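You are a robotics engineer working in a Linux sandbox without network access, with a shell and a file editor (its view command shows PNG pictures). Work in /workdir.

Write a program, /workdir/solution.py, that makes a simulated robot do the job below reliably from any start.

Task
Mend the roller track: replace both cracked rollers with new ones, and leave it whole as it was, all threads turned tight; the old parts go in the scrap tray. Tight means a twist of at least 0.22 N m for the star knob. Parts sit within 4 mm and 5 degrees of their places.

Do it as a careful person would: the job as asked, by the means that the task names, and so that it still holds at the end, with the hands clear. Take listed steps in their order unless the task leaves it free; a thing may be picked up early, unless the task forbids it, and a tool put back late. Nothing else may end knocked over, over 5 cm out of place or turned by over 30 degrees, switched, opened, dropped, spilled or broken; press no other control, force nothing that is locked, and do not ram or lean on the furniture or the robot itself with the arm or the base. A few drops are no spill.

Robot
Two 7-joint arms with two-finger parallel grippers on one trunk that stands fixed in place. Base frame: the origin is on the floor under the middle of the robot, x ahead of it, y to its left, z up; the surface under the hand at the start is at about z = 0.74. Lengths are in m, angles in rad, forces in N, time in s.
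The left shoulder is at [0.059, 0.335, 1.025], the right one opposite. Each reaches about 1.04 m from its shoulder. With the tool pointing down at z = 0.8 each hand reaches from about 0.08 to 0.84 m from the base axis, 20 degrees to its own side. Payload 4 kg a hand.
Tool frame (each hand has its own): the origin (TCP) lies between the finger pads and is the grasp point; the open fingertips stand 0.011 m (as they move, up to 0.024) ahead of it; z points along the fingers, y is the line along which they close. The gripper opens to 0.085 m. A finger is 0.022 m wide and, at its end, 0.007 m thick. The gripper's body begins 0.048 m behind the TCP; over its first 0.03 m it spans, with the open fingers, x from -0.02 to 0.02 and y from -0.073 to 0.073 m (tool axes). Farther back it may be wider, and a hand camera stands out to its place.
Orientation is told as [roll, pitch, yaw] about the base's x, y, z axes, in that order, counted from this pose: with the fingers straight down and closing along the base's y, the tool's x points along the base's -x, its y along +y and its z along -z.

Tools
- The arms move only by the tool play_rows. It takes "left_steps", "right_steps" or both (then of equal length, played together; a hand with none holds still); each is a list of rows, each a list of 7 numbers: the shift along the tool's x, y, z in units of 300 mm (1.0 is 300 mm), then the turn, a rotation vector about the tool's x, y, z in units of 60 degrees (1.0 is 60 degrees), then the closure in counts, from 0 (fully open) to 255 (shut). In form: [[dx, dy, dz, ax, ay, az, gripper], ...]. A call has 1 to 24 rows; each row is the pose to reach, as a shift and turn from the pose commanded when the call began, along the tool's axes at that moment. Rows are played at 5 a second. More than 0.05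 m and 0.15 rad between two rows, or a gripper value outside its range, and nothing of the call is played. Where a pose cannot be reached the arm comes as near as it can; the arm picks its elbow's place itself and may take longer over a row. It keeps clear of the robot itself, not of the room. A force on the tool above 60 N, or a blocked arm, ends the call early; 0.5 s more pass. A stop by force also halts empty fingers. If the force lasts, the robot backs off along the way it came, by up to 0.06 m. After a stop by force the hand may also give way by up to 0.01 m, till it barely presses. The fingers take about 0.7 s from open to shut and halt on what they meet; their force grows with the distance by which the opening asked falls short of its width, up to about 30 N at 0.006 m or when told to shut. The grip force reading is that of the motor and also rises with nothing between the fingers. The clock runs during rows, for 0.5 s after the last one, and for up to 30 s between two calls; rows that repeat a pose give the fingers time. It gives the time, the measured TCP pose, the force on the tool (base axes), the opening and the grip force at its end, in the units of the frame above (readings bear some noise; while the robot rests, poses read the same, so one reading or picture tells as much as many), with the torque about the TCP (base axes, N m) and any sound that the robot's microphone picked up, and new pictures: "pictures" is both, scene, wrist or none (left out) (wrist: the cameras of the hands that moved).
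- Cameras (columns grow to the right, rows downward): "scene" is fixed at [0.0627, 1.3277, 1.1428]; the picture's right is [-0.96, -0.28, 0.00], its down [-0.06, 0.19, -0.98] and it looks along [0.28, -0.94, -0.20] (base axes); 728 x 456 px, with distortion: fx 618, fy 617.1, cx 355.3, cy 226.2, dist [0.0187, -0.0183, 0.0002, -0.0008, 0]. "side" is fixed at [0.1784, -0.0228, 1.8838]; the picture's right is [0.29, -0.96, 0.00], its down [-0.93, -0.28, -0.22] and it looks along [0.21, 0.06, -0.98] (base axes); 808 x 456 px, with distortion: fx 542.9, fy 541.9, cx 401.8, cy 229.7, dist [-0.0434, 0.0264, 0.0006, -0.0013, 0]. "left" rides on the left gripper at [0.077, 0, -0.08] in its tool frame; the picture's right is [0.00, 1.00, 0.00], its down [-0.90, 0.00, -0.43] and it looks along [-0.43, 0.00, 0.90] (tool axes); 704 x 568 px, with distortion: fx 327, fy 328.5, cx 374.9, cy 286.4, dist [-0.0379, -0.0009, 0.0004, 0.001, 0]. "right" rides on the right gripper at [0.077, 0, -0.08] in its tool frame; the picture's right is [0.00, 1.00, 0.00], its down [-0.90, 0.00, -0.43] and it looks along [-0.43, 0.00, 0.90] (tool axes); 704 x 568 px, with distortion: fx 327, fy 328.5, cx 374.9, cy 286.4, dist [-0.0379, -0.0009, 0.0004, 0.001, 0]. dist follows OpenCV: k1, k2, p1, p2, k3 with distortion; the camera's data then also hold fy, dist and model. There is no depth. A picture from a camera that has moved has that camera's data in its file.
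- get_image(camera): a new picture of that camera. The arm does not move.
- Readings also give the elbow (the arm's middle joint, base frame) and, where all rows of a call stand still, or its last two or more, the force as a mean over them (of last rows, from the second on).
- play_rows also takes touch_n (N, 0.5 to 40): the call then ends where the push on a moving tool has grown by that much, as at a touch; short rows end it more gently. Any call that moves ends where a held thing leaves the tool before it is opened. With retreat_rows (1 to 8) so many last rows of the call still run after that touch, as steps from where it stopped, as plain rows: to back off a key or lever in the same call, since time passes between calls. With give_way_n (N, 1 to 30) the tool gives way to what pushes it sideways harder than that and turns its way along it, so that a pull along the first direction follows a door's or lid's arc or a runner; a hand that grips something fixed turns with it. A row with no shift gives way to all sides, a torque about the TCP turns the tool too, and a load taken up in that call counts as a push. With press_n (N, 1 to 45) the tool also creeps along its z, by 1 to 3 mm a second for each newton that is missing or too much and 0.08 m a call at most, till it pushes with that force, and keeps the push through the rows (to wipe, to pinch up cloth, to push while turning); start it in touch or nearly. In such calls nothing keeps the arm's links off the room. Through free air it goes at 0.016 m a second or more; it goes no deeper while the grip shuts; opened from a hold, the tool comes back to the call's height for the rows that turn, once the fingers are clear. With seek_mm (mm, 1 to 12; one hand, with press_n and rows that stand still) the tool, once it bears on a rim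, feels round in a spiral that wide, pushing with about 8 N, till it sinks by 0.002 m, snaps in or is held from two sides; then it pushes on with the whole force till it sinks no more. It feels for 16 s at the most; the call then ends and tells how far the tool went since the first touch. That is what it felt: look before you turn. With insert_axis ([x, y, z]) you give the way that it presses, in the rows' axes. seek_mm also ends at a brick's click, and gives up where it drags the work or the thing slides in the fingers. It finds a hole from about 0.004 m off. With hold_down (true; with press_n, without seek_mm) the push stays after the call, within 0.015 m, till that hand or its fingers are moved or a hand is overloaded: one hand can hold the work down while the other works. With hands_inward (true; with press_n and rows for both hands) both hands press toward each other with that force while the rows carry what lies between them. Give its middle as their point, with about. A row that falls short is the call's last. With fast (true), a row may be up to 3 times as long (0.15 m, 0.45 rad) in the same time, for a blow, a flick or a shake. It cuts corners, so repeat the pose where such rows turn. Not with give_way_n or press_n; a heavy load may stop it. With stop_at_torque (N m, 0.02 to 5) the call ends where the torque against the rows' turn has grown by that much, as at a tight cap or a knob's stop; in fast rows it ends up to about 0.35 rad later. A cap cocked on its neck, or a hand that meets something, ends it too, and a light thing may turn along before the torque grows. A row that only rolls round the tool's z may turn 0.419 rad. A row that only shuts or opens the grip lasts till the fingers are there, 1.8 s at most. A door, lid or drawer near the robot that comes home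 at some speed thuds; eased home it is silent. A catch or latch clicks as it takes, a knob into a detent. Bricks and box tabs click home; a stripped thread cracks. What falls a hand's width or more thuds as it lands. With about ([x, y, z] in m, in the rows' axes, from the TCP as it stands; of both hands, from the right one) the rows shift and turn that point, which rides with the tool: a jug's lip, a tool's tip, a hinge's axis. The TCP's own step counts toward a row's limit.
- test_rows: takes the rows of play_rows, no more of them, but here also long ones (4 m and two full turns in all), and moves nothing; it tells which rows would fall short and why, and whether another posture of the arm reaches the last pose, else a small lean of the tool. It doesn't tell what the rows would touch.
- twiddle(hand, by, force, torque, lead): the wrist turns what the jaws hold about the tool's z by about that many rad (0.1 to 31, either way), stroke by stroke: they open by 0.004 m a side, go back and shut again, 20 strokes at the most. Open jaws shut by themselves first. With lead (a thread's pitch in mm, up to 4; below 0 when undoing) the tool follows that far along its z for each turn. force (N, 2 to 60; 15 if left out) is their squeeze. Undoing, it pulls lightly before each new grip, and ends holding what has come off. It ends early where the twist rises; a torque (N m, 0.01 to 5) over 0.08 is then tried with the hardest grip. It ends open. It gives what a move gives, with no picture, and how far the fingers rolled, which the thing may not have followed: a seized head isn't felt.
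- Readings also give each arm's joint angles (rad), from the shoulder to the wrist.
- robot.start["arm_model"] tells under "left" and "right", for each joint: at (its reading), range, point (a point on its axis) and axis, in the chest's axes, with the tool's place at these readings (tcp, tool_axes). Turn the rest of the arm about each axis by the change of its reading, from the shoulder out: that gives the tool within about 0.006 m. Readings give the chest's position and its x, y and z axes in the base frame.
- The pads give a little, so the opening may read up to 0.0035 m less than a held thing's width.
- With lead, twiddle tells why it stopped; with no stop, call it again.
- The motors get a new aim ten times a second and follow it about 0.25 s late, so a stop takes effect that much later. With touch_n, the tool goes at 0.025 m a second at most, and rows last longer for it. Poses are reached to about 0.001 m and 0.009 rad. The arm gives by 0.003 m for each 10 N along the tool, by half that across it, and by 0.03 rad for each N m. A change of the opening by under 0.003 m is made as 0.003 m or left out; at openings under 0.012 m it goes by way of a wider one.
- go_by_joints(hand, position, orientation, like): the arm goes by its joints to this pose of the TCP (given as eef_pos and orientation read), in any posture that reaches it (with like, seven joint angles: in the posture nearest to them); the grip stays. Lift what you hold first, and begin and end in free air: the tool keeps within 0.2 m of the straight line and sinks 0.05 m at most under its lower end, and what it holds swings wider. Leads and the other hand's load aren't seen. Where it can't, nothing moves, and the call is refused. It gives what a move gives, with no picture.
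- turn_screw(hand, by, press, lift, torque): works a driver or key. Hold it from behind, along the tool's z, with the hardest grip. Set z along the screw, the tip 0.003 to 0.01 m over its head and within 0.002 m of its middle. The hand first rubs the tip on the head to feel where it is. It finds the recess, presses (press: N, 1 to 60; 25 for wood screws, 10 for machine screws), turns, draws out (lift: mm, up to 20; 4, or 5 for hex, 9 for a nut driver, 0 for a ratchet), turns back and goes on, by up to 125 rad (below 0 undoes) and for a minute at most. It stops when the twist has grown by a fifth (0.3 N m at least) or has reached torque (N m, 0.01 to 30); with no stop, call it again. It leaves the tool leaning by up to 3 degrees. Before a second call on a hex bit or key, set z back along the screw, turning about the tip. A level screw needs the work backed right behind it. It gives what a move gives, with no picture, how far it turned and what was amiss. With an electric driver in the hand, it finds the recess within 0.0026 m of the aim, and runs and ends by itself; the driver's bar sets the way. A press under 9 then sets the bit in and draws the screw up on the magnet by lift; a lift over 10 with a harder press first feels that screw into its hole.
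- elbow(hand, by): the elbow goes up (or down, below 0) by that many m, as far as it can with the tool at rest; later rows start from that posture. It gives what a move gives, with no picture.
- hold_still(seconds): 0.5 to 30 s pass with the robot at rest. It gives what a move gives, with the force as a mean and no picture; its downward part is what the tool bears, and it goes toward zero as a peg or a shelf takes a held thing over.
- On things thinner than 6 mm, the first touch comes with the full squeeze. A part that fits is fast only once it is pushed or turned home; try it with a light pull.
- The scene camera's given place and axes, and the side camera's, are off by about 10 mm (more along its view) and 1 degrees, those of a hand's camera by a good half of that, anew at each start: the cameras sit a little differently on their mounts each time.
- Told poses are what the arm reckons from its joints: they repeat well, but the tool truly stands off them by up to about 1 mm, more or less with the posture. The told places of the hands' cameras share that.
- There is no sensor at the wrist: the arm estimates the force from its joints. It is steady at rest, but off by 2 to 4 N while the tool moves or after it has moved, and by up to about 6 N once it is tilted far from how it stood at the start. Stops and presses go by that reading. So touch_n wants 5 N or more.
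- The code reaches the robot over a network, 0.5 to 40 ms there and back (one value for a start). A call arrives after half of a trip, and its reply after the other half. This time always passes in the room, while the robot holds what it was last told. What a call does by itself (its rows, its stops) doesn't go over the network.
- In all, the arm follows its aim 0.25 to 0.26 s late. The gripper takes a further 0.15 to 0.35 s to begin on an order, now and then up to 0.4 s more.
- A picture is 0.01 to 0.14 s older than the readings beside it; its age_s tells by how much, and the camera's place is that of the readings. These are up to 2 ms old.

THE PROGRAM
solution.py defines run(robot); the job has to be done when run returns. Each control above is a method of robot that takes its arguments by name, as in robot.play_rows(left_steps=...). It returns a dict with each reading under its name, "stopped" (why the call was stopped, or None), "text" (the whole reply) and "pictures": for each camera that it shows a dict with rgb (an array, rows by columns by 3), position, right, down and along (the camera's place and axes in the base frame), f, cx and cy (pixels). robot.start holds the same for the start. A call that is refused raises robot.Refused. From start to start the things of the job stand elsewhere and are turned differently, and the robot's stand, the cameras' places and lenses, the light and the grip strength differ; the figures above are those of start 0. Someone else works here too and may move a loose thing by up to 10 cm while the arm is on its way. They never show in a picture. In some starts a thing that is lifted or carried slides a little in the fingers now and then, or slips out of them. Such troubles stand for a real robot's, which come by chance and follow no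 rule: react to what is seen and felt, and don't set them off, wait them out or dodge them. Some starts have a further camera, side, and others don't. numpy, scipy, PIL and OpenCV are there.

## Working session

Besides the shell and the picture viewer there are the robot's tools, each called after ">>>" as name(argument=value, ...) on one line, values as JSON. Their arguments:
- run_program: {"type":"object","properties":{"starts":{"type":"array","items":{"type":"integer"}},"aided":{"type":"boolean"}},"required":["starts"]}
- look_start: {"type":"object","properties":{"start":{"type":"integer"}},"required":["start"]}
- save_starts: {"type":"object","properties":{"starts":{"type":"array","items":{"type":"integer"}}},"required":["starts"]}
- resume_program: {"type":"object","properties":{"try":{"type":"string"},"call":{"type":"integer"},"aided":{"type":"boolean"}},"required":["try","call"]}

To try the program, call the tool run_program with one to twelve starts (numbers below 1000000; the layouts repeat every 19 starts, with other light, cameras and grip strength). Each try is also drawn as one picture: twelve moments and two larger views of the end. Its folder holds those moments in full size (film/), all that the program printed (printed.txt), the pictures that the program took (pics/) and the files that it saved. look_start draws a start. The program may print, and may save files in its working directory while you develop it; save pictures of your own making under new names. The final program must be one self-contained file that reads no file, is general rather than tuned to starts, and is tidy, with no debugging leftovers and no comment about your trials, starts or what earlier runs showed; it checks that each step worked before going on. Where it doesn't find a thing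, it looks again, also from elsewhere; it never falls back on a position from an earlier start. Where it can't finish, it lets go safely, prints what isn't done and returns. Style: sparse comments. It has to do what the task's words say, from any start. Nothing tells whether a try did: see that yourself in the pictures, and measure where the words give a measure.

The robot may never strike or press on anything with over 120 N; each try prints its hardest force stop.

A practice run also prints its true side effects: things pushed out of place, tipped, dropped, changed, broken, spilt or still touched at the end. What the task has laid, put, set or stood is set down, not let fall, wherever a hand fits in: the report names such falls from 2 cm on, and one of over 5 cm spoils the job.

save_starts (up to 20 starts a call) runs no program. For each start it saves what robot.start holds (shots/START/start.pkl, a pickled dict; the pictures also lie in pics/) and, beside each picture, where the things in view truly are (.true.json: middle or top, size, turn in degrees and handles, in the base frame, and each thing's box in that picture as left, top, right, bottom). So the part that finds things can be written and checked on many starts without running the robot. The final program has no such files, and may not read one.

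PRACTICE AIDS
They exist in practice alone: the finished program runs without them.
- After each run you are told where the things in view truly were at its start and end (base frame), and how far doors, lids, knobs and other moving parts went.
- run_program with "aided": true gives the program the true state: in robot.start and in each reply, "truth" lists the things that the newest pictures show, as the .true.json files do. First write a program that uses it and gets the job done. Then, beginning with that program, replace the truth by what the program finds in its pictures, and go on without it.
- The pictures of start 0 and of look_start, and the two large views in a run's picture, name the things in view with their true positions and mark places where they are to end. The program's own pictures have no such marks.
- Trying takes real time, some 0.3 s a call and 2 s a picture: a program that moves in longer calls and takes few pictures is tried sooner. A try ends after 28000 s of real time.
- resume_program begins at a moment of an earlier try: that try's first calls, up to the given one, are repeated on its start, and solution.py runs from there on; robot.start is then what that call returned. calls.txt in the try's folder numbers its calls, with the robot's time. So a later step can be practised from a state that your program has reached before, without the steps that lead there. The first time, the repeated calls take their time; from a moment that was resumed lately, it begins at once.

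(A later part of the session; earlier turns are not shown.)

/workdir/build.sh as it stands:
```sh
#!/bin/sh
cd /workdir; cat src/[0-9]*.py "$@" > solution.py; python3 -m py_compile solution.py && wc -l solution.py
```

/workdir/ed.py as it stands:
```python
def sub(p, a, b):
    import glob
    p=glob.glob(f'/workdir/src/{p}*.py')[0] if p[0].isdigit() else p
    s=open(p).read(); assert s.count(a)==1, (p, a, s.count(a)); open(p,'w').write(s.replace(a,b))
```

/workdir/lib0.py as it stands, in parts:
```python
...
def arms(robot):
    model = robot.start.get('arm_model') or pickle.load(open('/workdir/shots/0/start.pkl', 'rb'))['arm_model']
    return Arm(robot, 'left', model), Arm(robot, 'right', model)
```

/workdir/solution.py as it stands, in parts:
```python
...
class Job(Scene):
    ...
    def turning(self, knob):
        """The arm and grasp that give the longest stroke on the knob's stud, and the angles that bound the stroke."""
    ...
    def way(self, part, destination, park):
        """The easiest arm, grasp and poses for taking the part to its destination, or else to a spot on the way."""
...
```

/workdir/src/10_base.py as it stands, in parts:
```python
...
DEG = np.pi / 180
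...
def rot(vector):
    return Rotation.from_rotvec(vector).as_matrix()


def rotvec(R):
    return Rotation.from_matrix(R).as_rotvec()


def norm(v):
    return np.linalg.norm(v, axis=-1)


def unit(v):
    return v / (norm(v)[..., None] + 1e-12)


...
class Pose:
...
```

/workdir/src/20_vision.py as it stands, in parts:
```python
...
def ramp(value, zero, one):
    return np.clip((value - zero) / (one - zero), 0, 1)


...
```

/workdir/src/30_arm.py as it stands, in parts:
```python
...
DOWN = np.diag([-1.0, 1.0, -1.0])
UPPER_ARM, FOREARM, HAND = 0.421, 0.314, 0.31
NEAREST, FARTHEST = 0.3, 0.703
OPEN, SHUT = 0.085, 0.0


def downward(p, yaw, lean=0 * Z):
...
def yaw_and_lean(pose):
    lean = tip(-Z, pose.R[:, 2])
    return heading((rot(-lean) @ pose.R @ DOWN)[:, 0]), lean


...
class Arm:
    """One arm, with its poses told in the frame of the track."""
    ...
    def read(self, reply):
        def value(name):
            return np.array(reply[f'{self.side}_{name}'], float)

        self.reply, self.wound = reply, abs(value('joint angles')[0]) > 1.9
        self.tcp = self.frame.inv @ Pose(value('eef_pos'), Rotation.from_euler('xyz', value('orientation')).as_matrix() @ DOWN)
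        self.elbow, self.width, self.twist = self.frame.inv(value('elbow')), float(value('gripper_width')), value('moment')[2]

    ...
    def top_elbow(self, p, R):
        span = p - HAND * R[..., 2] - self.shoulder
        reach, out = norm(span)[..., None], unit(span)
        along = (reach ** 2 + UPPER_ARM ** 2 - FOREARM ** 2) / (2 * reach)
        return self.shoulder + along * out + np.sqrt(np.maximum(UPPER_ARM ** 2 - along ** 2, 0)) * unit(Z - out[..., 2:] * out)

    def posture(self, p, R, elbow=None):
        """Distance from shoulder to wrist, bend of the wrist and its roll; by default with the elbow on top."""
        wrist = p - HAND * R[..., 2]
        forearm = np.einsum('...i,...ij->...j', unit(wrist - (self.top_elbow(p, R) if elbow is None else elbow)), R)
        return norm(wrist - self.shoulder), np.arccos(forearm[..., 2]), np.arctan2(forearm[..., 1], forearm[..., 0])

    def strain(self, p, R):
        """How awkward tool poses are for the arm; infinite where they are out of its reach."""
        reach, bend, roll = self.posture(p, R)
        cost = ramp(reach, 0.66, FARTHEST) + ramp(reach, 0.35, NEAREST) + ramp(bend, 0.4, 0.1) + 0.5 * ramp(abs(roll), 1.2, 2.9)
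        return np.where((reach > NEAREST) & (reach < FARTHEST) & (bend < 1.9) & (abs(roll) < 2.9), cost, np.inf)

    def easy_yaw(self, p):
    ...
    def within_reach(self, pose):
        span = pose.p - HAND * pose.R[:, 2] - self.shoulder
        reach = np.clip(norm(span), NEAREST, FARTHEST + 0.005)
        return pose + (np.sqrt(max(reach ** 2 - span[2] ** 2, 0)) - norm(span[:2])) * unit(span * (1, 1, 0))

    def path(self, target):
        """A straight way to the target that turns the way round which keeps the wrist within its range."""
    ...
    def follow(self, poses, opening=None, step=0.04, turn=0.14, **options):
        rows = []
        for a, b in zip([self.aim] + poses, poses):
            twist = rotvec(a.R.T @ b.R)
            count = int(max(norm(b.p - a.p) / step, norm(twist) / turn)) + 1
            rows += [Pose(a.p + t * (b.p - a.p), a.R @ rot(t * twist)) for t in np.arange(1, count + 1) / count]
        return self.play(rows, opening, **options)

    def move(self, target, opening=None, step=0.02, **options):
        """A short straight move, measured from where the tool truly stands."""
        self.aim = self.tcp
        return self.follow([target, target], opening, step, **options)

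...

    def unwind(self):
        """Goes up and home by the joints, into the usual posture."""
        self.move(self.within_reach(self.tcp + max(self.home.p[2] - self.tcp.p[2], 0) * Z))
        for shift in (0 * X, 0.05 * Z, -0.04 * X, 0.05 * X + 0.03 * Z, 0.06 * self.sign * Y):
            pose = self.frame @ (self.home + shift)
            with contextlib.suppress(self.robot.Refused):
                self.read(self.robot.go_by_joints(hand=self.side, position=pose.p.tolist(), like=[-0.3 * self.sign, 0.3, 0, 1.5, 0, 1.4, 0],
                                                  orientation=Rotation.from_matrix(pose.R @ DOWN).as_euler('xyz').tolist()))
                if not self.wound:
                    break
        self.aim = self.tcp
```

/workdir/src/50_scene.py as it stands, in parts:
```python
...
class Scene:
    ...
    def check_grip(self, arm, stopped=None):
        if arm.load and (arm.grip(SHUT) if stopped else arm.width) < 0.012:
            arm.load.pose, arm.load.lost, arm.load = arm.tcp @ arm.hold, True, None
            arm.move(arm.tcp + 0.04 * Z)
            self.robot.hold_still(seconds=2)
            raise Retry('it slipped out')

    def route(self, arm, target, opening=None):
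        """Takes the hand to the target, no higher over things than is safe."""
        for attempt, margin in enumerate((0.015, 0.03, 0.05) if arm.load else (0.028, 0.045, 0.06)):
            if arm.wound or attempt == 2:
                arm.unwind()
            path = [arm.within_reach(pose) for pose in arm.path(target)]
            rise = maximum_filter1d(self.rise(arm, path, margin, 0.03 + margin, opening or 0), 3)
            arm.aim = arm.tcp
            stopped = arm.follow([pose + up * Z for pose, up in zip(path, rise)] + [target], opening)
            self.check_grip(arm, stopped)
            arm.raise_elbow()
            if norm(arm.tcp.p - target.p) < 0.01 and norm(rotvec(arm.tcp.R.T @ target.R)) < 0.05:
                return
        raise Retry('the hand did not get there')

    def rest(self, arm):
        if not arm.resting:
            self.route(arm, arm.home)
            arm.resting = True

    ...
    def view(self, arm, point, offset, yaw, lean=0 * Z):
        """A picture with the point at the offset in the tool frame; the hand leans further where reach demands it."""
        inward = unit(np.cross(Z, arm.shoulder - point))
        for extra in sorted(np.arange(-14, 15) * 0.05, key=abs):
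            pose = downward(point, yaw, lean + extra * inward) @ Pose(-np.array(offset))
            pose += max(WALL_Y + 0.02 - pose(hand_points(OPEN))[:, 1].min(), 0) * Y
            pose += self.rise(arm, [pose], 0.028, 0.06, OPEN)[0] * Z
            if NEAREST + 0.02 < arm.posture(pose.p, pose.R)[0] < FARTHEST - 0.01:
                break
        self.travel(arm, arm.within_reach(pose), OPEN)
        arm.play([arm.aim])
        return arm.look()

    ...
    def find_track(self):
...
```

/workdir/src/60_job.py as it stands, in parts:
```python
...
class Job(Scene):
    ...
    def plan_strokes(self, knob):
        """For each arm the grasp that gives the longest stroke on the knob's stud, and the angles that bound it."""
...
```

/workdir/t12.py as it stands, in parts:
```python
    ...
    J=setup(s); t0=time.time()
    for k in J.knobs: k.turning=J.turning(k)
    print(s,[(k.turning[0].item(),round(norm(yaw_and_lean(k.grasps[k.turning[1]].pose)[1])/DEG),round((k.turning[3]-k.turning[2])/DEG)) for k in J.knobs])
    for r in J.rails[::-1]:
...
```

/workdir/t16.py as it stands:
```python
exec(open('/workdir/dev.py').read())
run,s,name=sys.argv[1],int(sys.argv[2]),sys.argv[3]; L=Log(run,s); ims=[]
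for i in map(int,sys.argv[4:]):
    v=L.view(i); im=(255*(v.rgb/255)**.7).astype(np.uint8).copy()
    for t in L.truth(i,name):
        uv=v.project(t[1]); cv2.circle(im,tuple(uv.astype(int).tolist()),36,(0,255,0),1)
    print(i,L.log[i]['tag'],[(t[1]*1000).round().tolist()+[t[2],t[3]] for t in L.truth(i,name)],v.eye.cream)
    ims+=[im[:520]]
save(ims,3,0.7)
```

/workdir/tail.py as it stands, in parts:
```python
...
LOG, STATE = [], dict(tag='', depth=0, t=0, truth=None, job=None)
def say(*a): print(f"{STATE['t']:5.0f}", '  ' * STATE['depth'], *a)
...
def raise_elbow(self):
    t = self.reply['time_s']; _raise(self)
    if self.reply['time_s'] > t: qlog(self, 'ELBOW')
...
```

```bash
cd /workdir && python3 - <<'E'
from ed import sub
sub('30', """OPEN, SHUT = 0.085, 0.0
""", """OPEN, SHUT = 0.085, 0.0
USUAL = np.array([0, 0.3, 0, 1.5, 0, 1.4, 0])
""")
sub('30', """        self.reply, self.wound = reply, abs(value('joint angles')[0]) > 1.9
""", """        self.reply, self.joints = reply, value('joint angles')
        self.flipped = self.joints[5] < 0 or abs(self.joints[4]) > 2.2
        self.wound = self.flipped or abs(self.joints[0]) > 1.9
""")
sub('30', '''        """Distance from shoulder to wrist, bend of the wrist and its roll; by default with the elbow on top."""
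        wrist = p - HAND * R[..., 2]
        forearm = np.einsum('...i,...ij->...j', unit(wrist - (self.top_elbow(p, R) if elbow is None else elbow)), R)
        return norm(wrist - self.shoulder), np.arccos(forearm[..., 2]), np.arctan2(forearm[..., 1], forearm[..., 0])
''', '''        """The wrist's distance from the shoulder, its bend, its roll and its downward curl; by default with the elbow on top."""
        wrist = p - HAND * R[..., 2]
        forearm = unit(wrist - (self.top_elbow(p, R) if elbow is None else elbow))
        curl = (np.cross(unit(np.cross(Z, wrist - self.shoulder)), forearm) * R[..., 2]).sum(-1)
        x, y, z = np.einsum('...i,...ij->j...', forearm, R)
        return norm(wrist - self.shoulder), np.arccos(z), np.arctan2(y, x), curl
''')
sub('30', '''        reach, bend, roll = self.posture(p, R)
        cost = ramp(reach, 0.66, FARTHEST) + ramp(reach, 0.35, NEAREST) + ramp(bend, 0.4, 0.1) + 0.5 * ramp(abs(roll), 1.2, 2.9)
        return np.where((reach > NEAREST) & (reach < FARTHEST) & (bend < 1.9) & (abs(roll) < 2.9), cost, np.inf)
''', '''        reach, bend, roll, curl = self.posture(p, R)
        cost = ramp(reach, 0.66, FARTHEST) + ramp(reach, 0.35, NEAREST) + ramp(curl, 0.4, 0.1) + 0.5 * ramp(abs(roll), 1.2, 2.9)
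        return np.where((reach > NEAREST) & (reach < FARTHEST) & (bend < 1.9) & (abs(roll) < 2.9) & (curl > 0.15), cost, np.inf)
''')
s=open('src/30_arm.py').read()
i=s.index('    def unwind(self):')
s=s[:i]+'''    def tool_at(self, angles):
        """The tool's pose in the base frame at these joint angles."""
        model, pose = self.robot.start['arm_model'][self.side], Pose(self.reply['chest position'])
        for point, axis, change in zip(model['point'], model['axis'], angles - model['at']):
            pose = pose @ Pose(point, rot(change * np.array(axis))) @ Pose(np.negative(point))
        return pose @ Pose(model['tcp'], np.transpose(model['tool_axes']))

    def by_joints(self, pose, like):
        with contextlib.suppress(self.robot.Refused):
            orientation = Rotation.from_matrix(pose.R @ DOWN).as_euler('xyz')
            self.read(self.robot.go_by_joints(hand=self.side, position=pose.p.tolist(), orientation=orientation.tolist(), like=like.tolist()))
        self.aim = self.tcp

    def unwind(self):
        """Goes up and home by the joints, into the usual posture; a flipped wrist is straightened on the way."""
        self.move(self.within_reach(self.tcp + max(self.home.p[2] - self.tcp.p[2], 0) * Z))
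        if self.flipped:
            straight = np.r_[USUAL[:4], self.joints[4:] * (0.9, 0.1, 0.9)]
            for goal in (straight, np.r_[USUAL[:4], 0, 0.2, 0], USUAL):
                for angles in np.linspace(self.joints, goal, 4)[1:]:
                    self.by_joints(self.tool_at(angles), angles)
        for shift in (0 * X, 0.05 * Z, -0.04 * X, 0.05 * X + 0.03 * Z, 0.06 * self.sign * Y):
            self.by_joints(self.frame @ (self.home + shift), np.r_[-0.3 * self.sign, USUAL[1:]])
            if not self.wound:
                break
'''
open('src/30_arm.py','w').write(s)
sub('50', """            if NEAREST + 0.02 < arm.posture(pose.p, pose.R)[0] < FARTHEST - 0.01:
""", """            reach, _, _, curl = arm.posture(pose.p, pose.R)
            if NEAREST + 0.02 < reach < FARTHEST - 0.01 and curl > 0.15:
""")
sub('50', """            arm.aim = arm.tcp
            stopped = arm.follow([pose + up * Z for pose, up in zip(path, rise)] + [target], opening)
            self.check_grip(arm, stopped)
            arm.raise_elbow()
""", """            turn = sum(norm(rotvec(a.R.T @ b.R)) for a, b in zip(path, path[1:]))
            arm.aim = arm.tcp
            for leg in np.array_split([pose + up * Z for pose, up in zip(path, rise)] + [target], int(turn / 1.3) + 1):
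                stopped = arm.follow(list(leg), opening)
                self.check_grip(arm, stopped)
                arm.raise_elbow()
                if stopped:
                    break
""")
sub('t12.py', "k.turning=J.turning(k)", "J.plan_strokes(k)")
sub('t12.py', "[(k.turning[0].item(),round(norm(yaw_and_lean(k.grasps[k.turning[1]].pose)[1])/DEG),round((k.turning[3]-k.turning[2])/DEG)) for k in J.knobs]", "[[(round(float(t.cost),1),round(norm(yaw_and_lean(k.grasps[t.grasp].pose)[1])/DEG),round((t.high-t.low)/DEG)) for t in k.strokes.values()] for k in J.knobs]")
E
python3 t12.py $(seq 0 18) 2>&1 | cut -c1-260
cat > x2.py <<'E'

def experiment(robot):
    job = Job(robot); STATE['job'] = job
    job.find_track()
    for arm, Q in ((job.arms[1], [0.09, 1.2, -1.8, 1.52, -1.63, -2.0, 3.0]), (job.arms[1], [0.8, 0.9, -1.0, 2.2, -1.57, -1.95, 3.0]), (job.arms[0], [0.01, 0.6, 0.5, 1.23, 2.42, -1.12, -2.35]), (job.arms[0], [0, 0.4, 0, 1.5, -2.9, -1.3, 2.9])):
        Q = np.array(Q)
        job.rest(job.arms[0]); job.rest(job.arms[1])
        for goal in (USUAL, np.r_[USUAL[:4], 0, 0.2, 0], np.r_[USUAL[:4], Q[4], -0.2, Q[6]], Q):
            for a in np.linspace(arm.joints, goal, 4)[1:]:
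                arm.by_joints(arm.tool_at(a), a)
        arm.resting = False
        say('set', arm.side, arm.joints.round(2), arm.tcp.p.round(2), arm.flipped, robot.start['time_s'], arm.reply['time_s'])
        arm.unwind()
        say('got', arm.side, arm.joints.round(2), arm.tcp.p.round(2), arm.wound, arm.reply['time_s'])
_bj = Arm.by_joints
def bj(self, pose, like):
    t = self.reply['time_s']; _bj(self, pose, like)
    say('   bj', 'ok' if self.reply['time_s'] > t else 'REFUSED', self.joints.round(2), self.tcp.p.round(2), self.reply['stopped'])
Arm.by_joints = bj
E
./build.sh tail.py x2.py
```

```text
0 [[(2.7, 0, 250), (2.3, 0, 250)], [(2.7, 0, 250), (2.3, 0, 250)]]
    rrrlrrlllrrr []
1 [[(2.7, 0, 250), (2.3, 0, 250)], [(2.7, 0, 250), (2.3, 0, 250)]]
    rrrlrrlllrrr []
2 [[(2.7, 0, 250), (2.3, 0, 250)], [(2.7, 0, 250), (2.3, 0, 250)]]
    rrrlrrlllrrr []
3 [[(2.7, 0, 250), (2.3, 0, 250)], [(2.9, 0, 250), (3.2, 0, 250)]]
    lrrlrrlllrrl ['l off [-29.   0.  -5.] lean 15/15 to [0.   0.08] 180F']
4 [[(2.7, 0, 250), (2.3, 0, 250)], [(2.9, 0, 250), (3.2, 0, 250)]]
    lrrlrrlllrrl []
5 [[(2.7, 0, 250), (2.3, 0, 250)], [(5.6, 20, 130), (2.3, 0, 250)]]
    rrrlrrlllrrr []
6 [[(2.7, 0, 250), (2.3, 0, 250)], [(2.7, 0, 250), (2.3, 0, 250)]]
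    rrrrrrllrrrr []
7 [[(2.7, 0, 250), (2.3, 0, 250)], [(2.7, 0, 250), (2.3, 0, 250)]]
    rrrlrrlllrrr []
8 [[(2.7, 0, 250), (2.3, 0, 250)], [(2.7, 0, 250), (2.9, 0, 250)]]
    lrrlrrlllrrl []
9 [[(2.7, 0, 250), (2.3, 0, 250)], [(2.7, 0, 250), (2.3, 0, 250)]]
    rrlrrrllrlrr ['l off [ 0.  0. -5.] lean 15/0 to [ 0.   -0.08] 180F', 'l off [-29.   0.  -5.] lean 15/15 to [0.   0.08] 180F']
10 [[(2.7, 0, 250), (2.3, 0, 250)], [(2.7, 0, 250), (2.9, 0, 250)]]
    lrrlrrlllrrl []
11 [[(2.7, 0, 250), (2.3, 0, 250)], [(2.7, 0, 250), (5.2, 20, 130)]]
    lrrlrrlllrrl ['r off [ 2. -0. -9.] lean 10/10 to [0.1 0. ] 90F']
12 [[(2.7, 0, 250), (2.3, 0, 250)], [(2.7, 0, 250), (2.9, 0, 250)]]
    lrrlrrlllrrl []
13 [[(2.7, 0, 250), (2.3, 0, 250)], [(2.7, 0, 250), (2.3, 0, 250)]]
    rrlrrrllrlrr []
14 [[(2.7, 0, 250), (2.3, 0, 250)], [(2.7, 0, 250), (2.3, 0, 250)]]
    rrlrrrllrlrr ['l off [-29.   0.  -5.] lean 15/15 to [ 0.   -0.08] 180F', 'l off [ 2.  0. -9.] lean 15/15 to [0.   0.08] 180F']
15 [[(2.7, 0, 250), (2.3, 0, 250)], [(3.2, 0, 250), (2.3, 0, 250)]]
    rrlrrrllrlrr []
16 [[(2.7, 0, 250), (2.3, 0, 250)], [(9.5, 20, 70), (9.4, 30, 70)]]
    rrlrrrllrlrr ['r off [-2.  0. -9.] lean 15/15 to [ 0.   -0.29] 180F', 'l off [ 0.  0. -5.] lean 15/0 to [0.   0.08] 180F', 'l off [-1.  0. -3.] lean 30/30 to [0.1 0. ] 90F', 'r off [-8.  0. -6.] lean 30/30 to [0.1 0. ] -115F']
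17 [[(2.7, 0, 250), (2.3, 0, 250)], [(2.7, 0, 250), (2.3, 0, 250)]]
    rrrlrrlllrrr []
18 [[(2.7, 0, 250), (2.3, 0, 250)], [(2.7, 0, 250), (2.3, 0, 250)]]
    rrrlrrlllrrr []
1436 solution.py
```

>>> run_program(starts=[0], aided=true)

```text
start 0: the program ran to its end; ended at 215 s after 101 calls; force stops 0; side effects: none; picture: runs/025_start0/film.png
truly, at the start (base frame, m): roller middle [0.445, 0.11, 0.782], turned -90.0 degrees; roller middle [0.462, 0.444, 0.758], turned 135.0 degrees; roller middle [0.445, 0.006, 0.782], turned -90.0 degrees; roller middle [0.445, -0.046, 0.782], turned -90.0 degrees; roller middle [0.426, 0.294, 0.766], turned -115.0 degrees; roller middle [0.445, -0.15, 0.782], turned -90.0 degrees; guide rail middle [0.345, -0.02, 0.805], turned -90.0 degrees; guide rail middle [0.545, -0.02, 0.805], turned -90.0 degrees; star knob middle [0.345, -0.02, 0.832], turned -90.0 degrees; star knob middle [0.545, -0.02, 0.832], turned -90.0 degrees; cracked roller middle [0.445, 0.058, 0.782], turned -90.0 degrees; cracked roller middle [0.445, -0.098, 0.782], turned -90.0 degrees; track scrap top [0.445, -0.33, 0.744], turned -90.0 degrees; scrap tray middle [0.445, -0.33, 0.757], turned -90.0 degrees; roller cradle middle [0.44, 0.323, 0.756], turned -115.0 degrees
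truly, at the end (base frame, m): roller middle [0.445, 0.11, 0.782], turned -90.0 degrees; roller middle [0.462, 0.444, 0.758], turned 135.0 degrees; roller middle [0.445, 0.006, 0.782], turned -90.0 degrees; roller middle [0.445, -0.046, 0.782], turned -90.0 degrees; roller middle [0.426, 0.294, 0.766], turned -115.0 degrees; roller middle [0.445, -0.15, 0.782], turned -90.0 degrees; guide rail middle [0.345, -0.02, 0.805], turned -90.0 degrees; guide rail middle [0.545, -0.02, 0.805], turned -90.0 degrees; star knob middle [0.345, -0.02, 0.832], turned -90.0 degrees; star knob middle [0.545, -0.02, 0.832], turned -90.0 degrees; cracked roller middle [0.445, 0.058, 0.782], turned -90.0 degrees; cracked roller middle [0.445, -0.098, 0.782], turned -90.0 degrees; track scrap top [0.445, -0.33, 0.744], turned -90.0 degrees; roller cradle middle [0.44, 0.323, 0.756], turned -115.0 degrees; scrap tray middle [0.445, -0.33, 0.757], turned -90.0 degrees
```

```bash
cd /workdir && grep -E "set|got|REFUSED|stop|Trace|Error" runs/025_start0/log.txt | sed 's/  */ /g' | cut -c1-200; sed -n '14,26p' runs/025_start0/log.txt | sed 's/  */ /g'
```

```text
 15 set right [ 0.08 1.15 -1.73 1.52 -1.68 -1.93 3.01] [ 0.06 -0.05 0.23] True 0.0 41.8
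 43 stop right unwind out of reach at [ 0.061 -0.046 0.282] w 0.0851 post [ 0.56 2.07 -0.08 0.58] q [ 0.1 1.12 -1.84 1.42 -1.67 -2.05 3.06]
 43 got right [-0.06 0.25 0.36 1.51 -0.1 1.4 0.1 ] [ 0.01 -0.45 0.33] False 68.0
 69 set right [ 0.84 0.85 -0.92 2.2 -1.58 -1.87 3. ] [-0.06 -0.02 0.22] True 0.0 95.4
 97 stop right unwind out of reach at [-0.06 -0.022 0.249] w 0.0851 post [ 0.34 2.07 -0.08 0.13] q [ 0.73 0.9 -1.14 2.18 -1.57 -2.05 3.06]
 97 got right [-0.06 0.24 0.36 1.51 -0.09 1.4 0.09] [ 0.01 -0.45 0.33] False 121.4
 122 set left [ 0.03 0.6 0.54 1.24 2.39 -1.13 -2.33] [0.27 0.41 0.3 ] True 0.0 145.2
 146 got left [-0.29 0.23 -0.01 1.52 0. 1.39 0.01] [0.01 0.45 0.33] False 167.0
 168 set left [-0.05 0.4 -0.07 1.5 -2.88 -1.3 2.87] [0.07 0.41 0.27] True 0.0 191.9
 193 got left [-0.29 0.23 -0.02 1.52 0. 1.4 0. ] [0.01 0.45 0.33] False 215.5
 15 unwind
 43 stop right unwind out of reach at [ 0.061 -0.046 0.282] w 0.0851 post [ 0.56 2.07 -0.08 0.58] q [ 0.1 1.12 -1.84 1.42 -1.67 -2.05 3.06]
 43 bj ok [ 0.08 0.82 -1.18 1.45 -1.65 -1.4 2.97] [ 0.2 -0.05 0.29] None
 43 bj ok [ 0.02 0.58 -0.64 1.47 -1.55 -0.83 2.86] [ 0.34 -0.18 0.38] None
 43 bj ok [ 0. 0.3 0.01 1.5 -1.53 -0.2 2.78] [ 0.35 -0.38 0.55] None
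 43 bj ok [-0. 0.3 -0. 1.5 -1.07 -0.07 1.9 ] [ 0.35 -0.34 0.56] None
 43 bj ok [-0.01 0.3 -0. 1.5 -0.62 0.06 1.03] [ 0.35 -0.31 0.53] None
 43 bj ok [-0. 0.3 -0.01 1.5 0. 0.2 0. ] [ 0.33 -0.32 0.49] None
 43 bj ok [-0. 0.3 -0.01 1.5 0. 0.6 0. ] [ 0.26 -0.32 0.39] None
 43 bj ok [-0. 0.3 -0.01 1.5 0. 1. 0. ] [ 0.15 -0.32 0.32] None
 43 bj ok [-0. 0.3 -0. 1.5 0. 1.4 0. ] [ 0.03 -0.32 0.31] None
 43 bj ok [-0.06 0.25 0.36 1.51 -0.1 1.4 0.1 ] [ 0.01 -0.45 0.33] None
 43 got right [-0.06 0.25 0.36 1.51 -0.1 1.4 0.1 ] [ 0.01 -0.45 0.33] False 68.0
```

```bash
cd /workdir && python3 - <<'E'
from ed import sub
sub('30', "np.r_[-0.3 * self.sign, USUAL[1:]]", "np.r_[-0.3, USUAL[1:]]")
E
python3 t16.py 024 108 rail 98 99 100 101 102 103
```

```text
98 locate rail [[-191.0, -64.0, 27.0, -160.0, 27], [126.0, 460.0, 13.0, 0.0, 0]] [198.59 205.97 201.95]
99 locate rail [[-191.0, -64.0, 27.0, -160.0, 27], [126.0, 460.0, 13.0, 0.0, 0]] [198.59 205.97 201.95]
100 locate rail [[-191.0, -63.0, 27.0, -159.0, 27], [126.0, 460.0, 13.0, 0.0, 0]] [198.59 205.97 201.95]
101 locate rail [[-191.0, -63.0, 27.0, -159.0, 27], [126.0, 460.0, 13.0, 0.0, 0]] [198.59 205.97 201.95]
102 locate rail [[-192.0, -63.0, 27.0, -159.0, 27], [126.0, 460.0, 13.0, 0.0, 0]] [198.59 205.97 201.95]
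103 locate rail [[-192.0, -63.0, 27.0, -159.0, 27], [126.0, 460.0, 13.0, 0.0, 0]] [198.59 205.97 201.95]
```

View /workdir/pics/t.png

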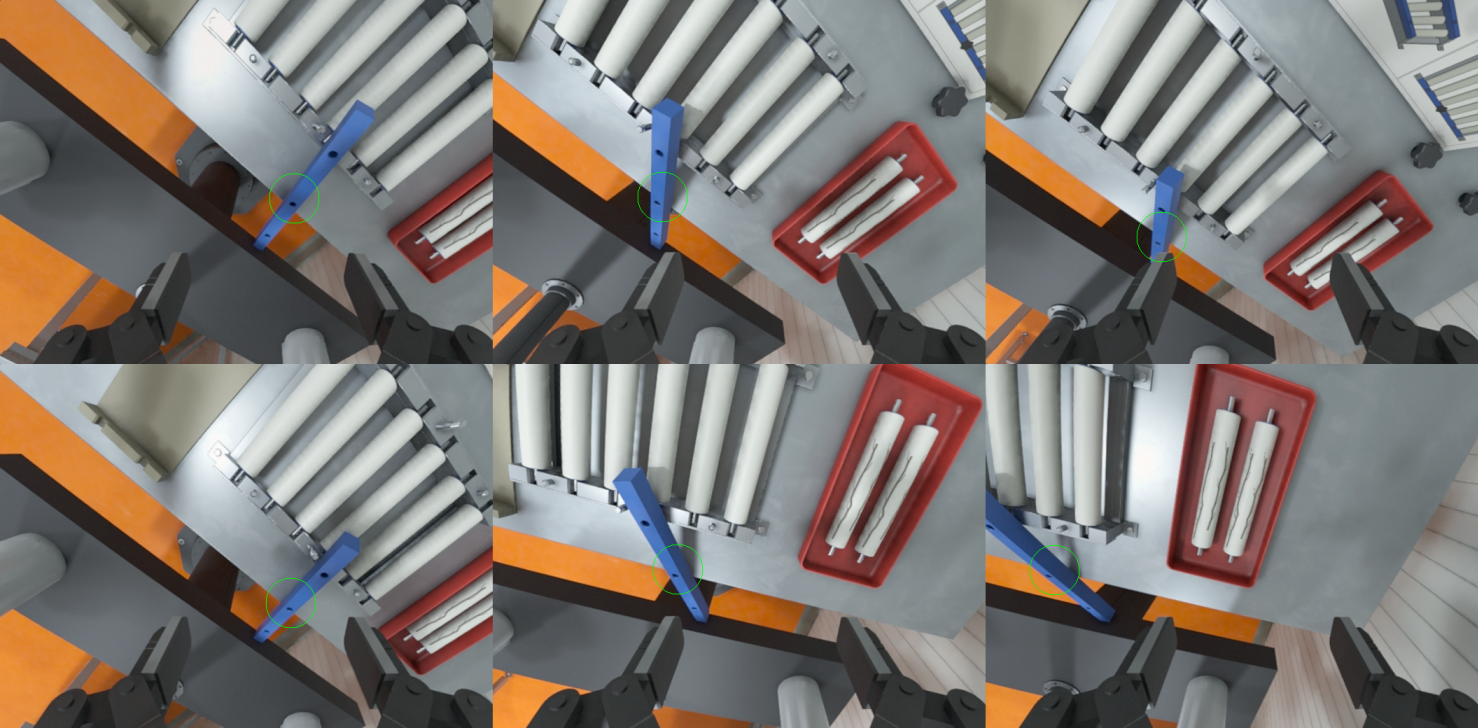

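```bash
cd /workdir && ./build.sh tail.py
```

```text
1417 solution.py
```

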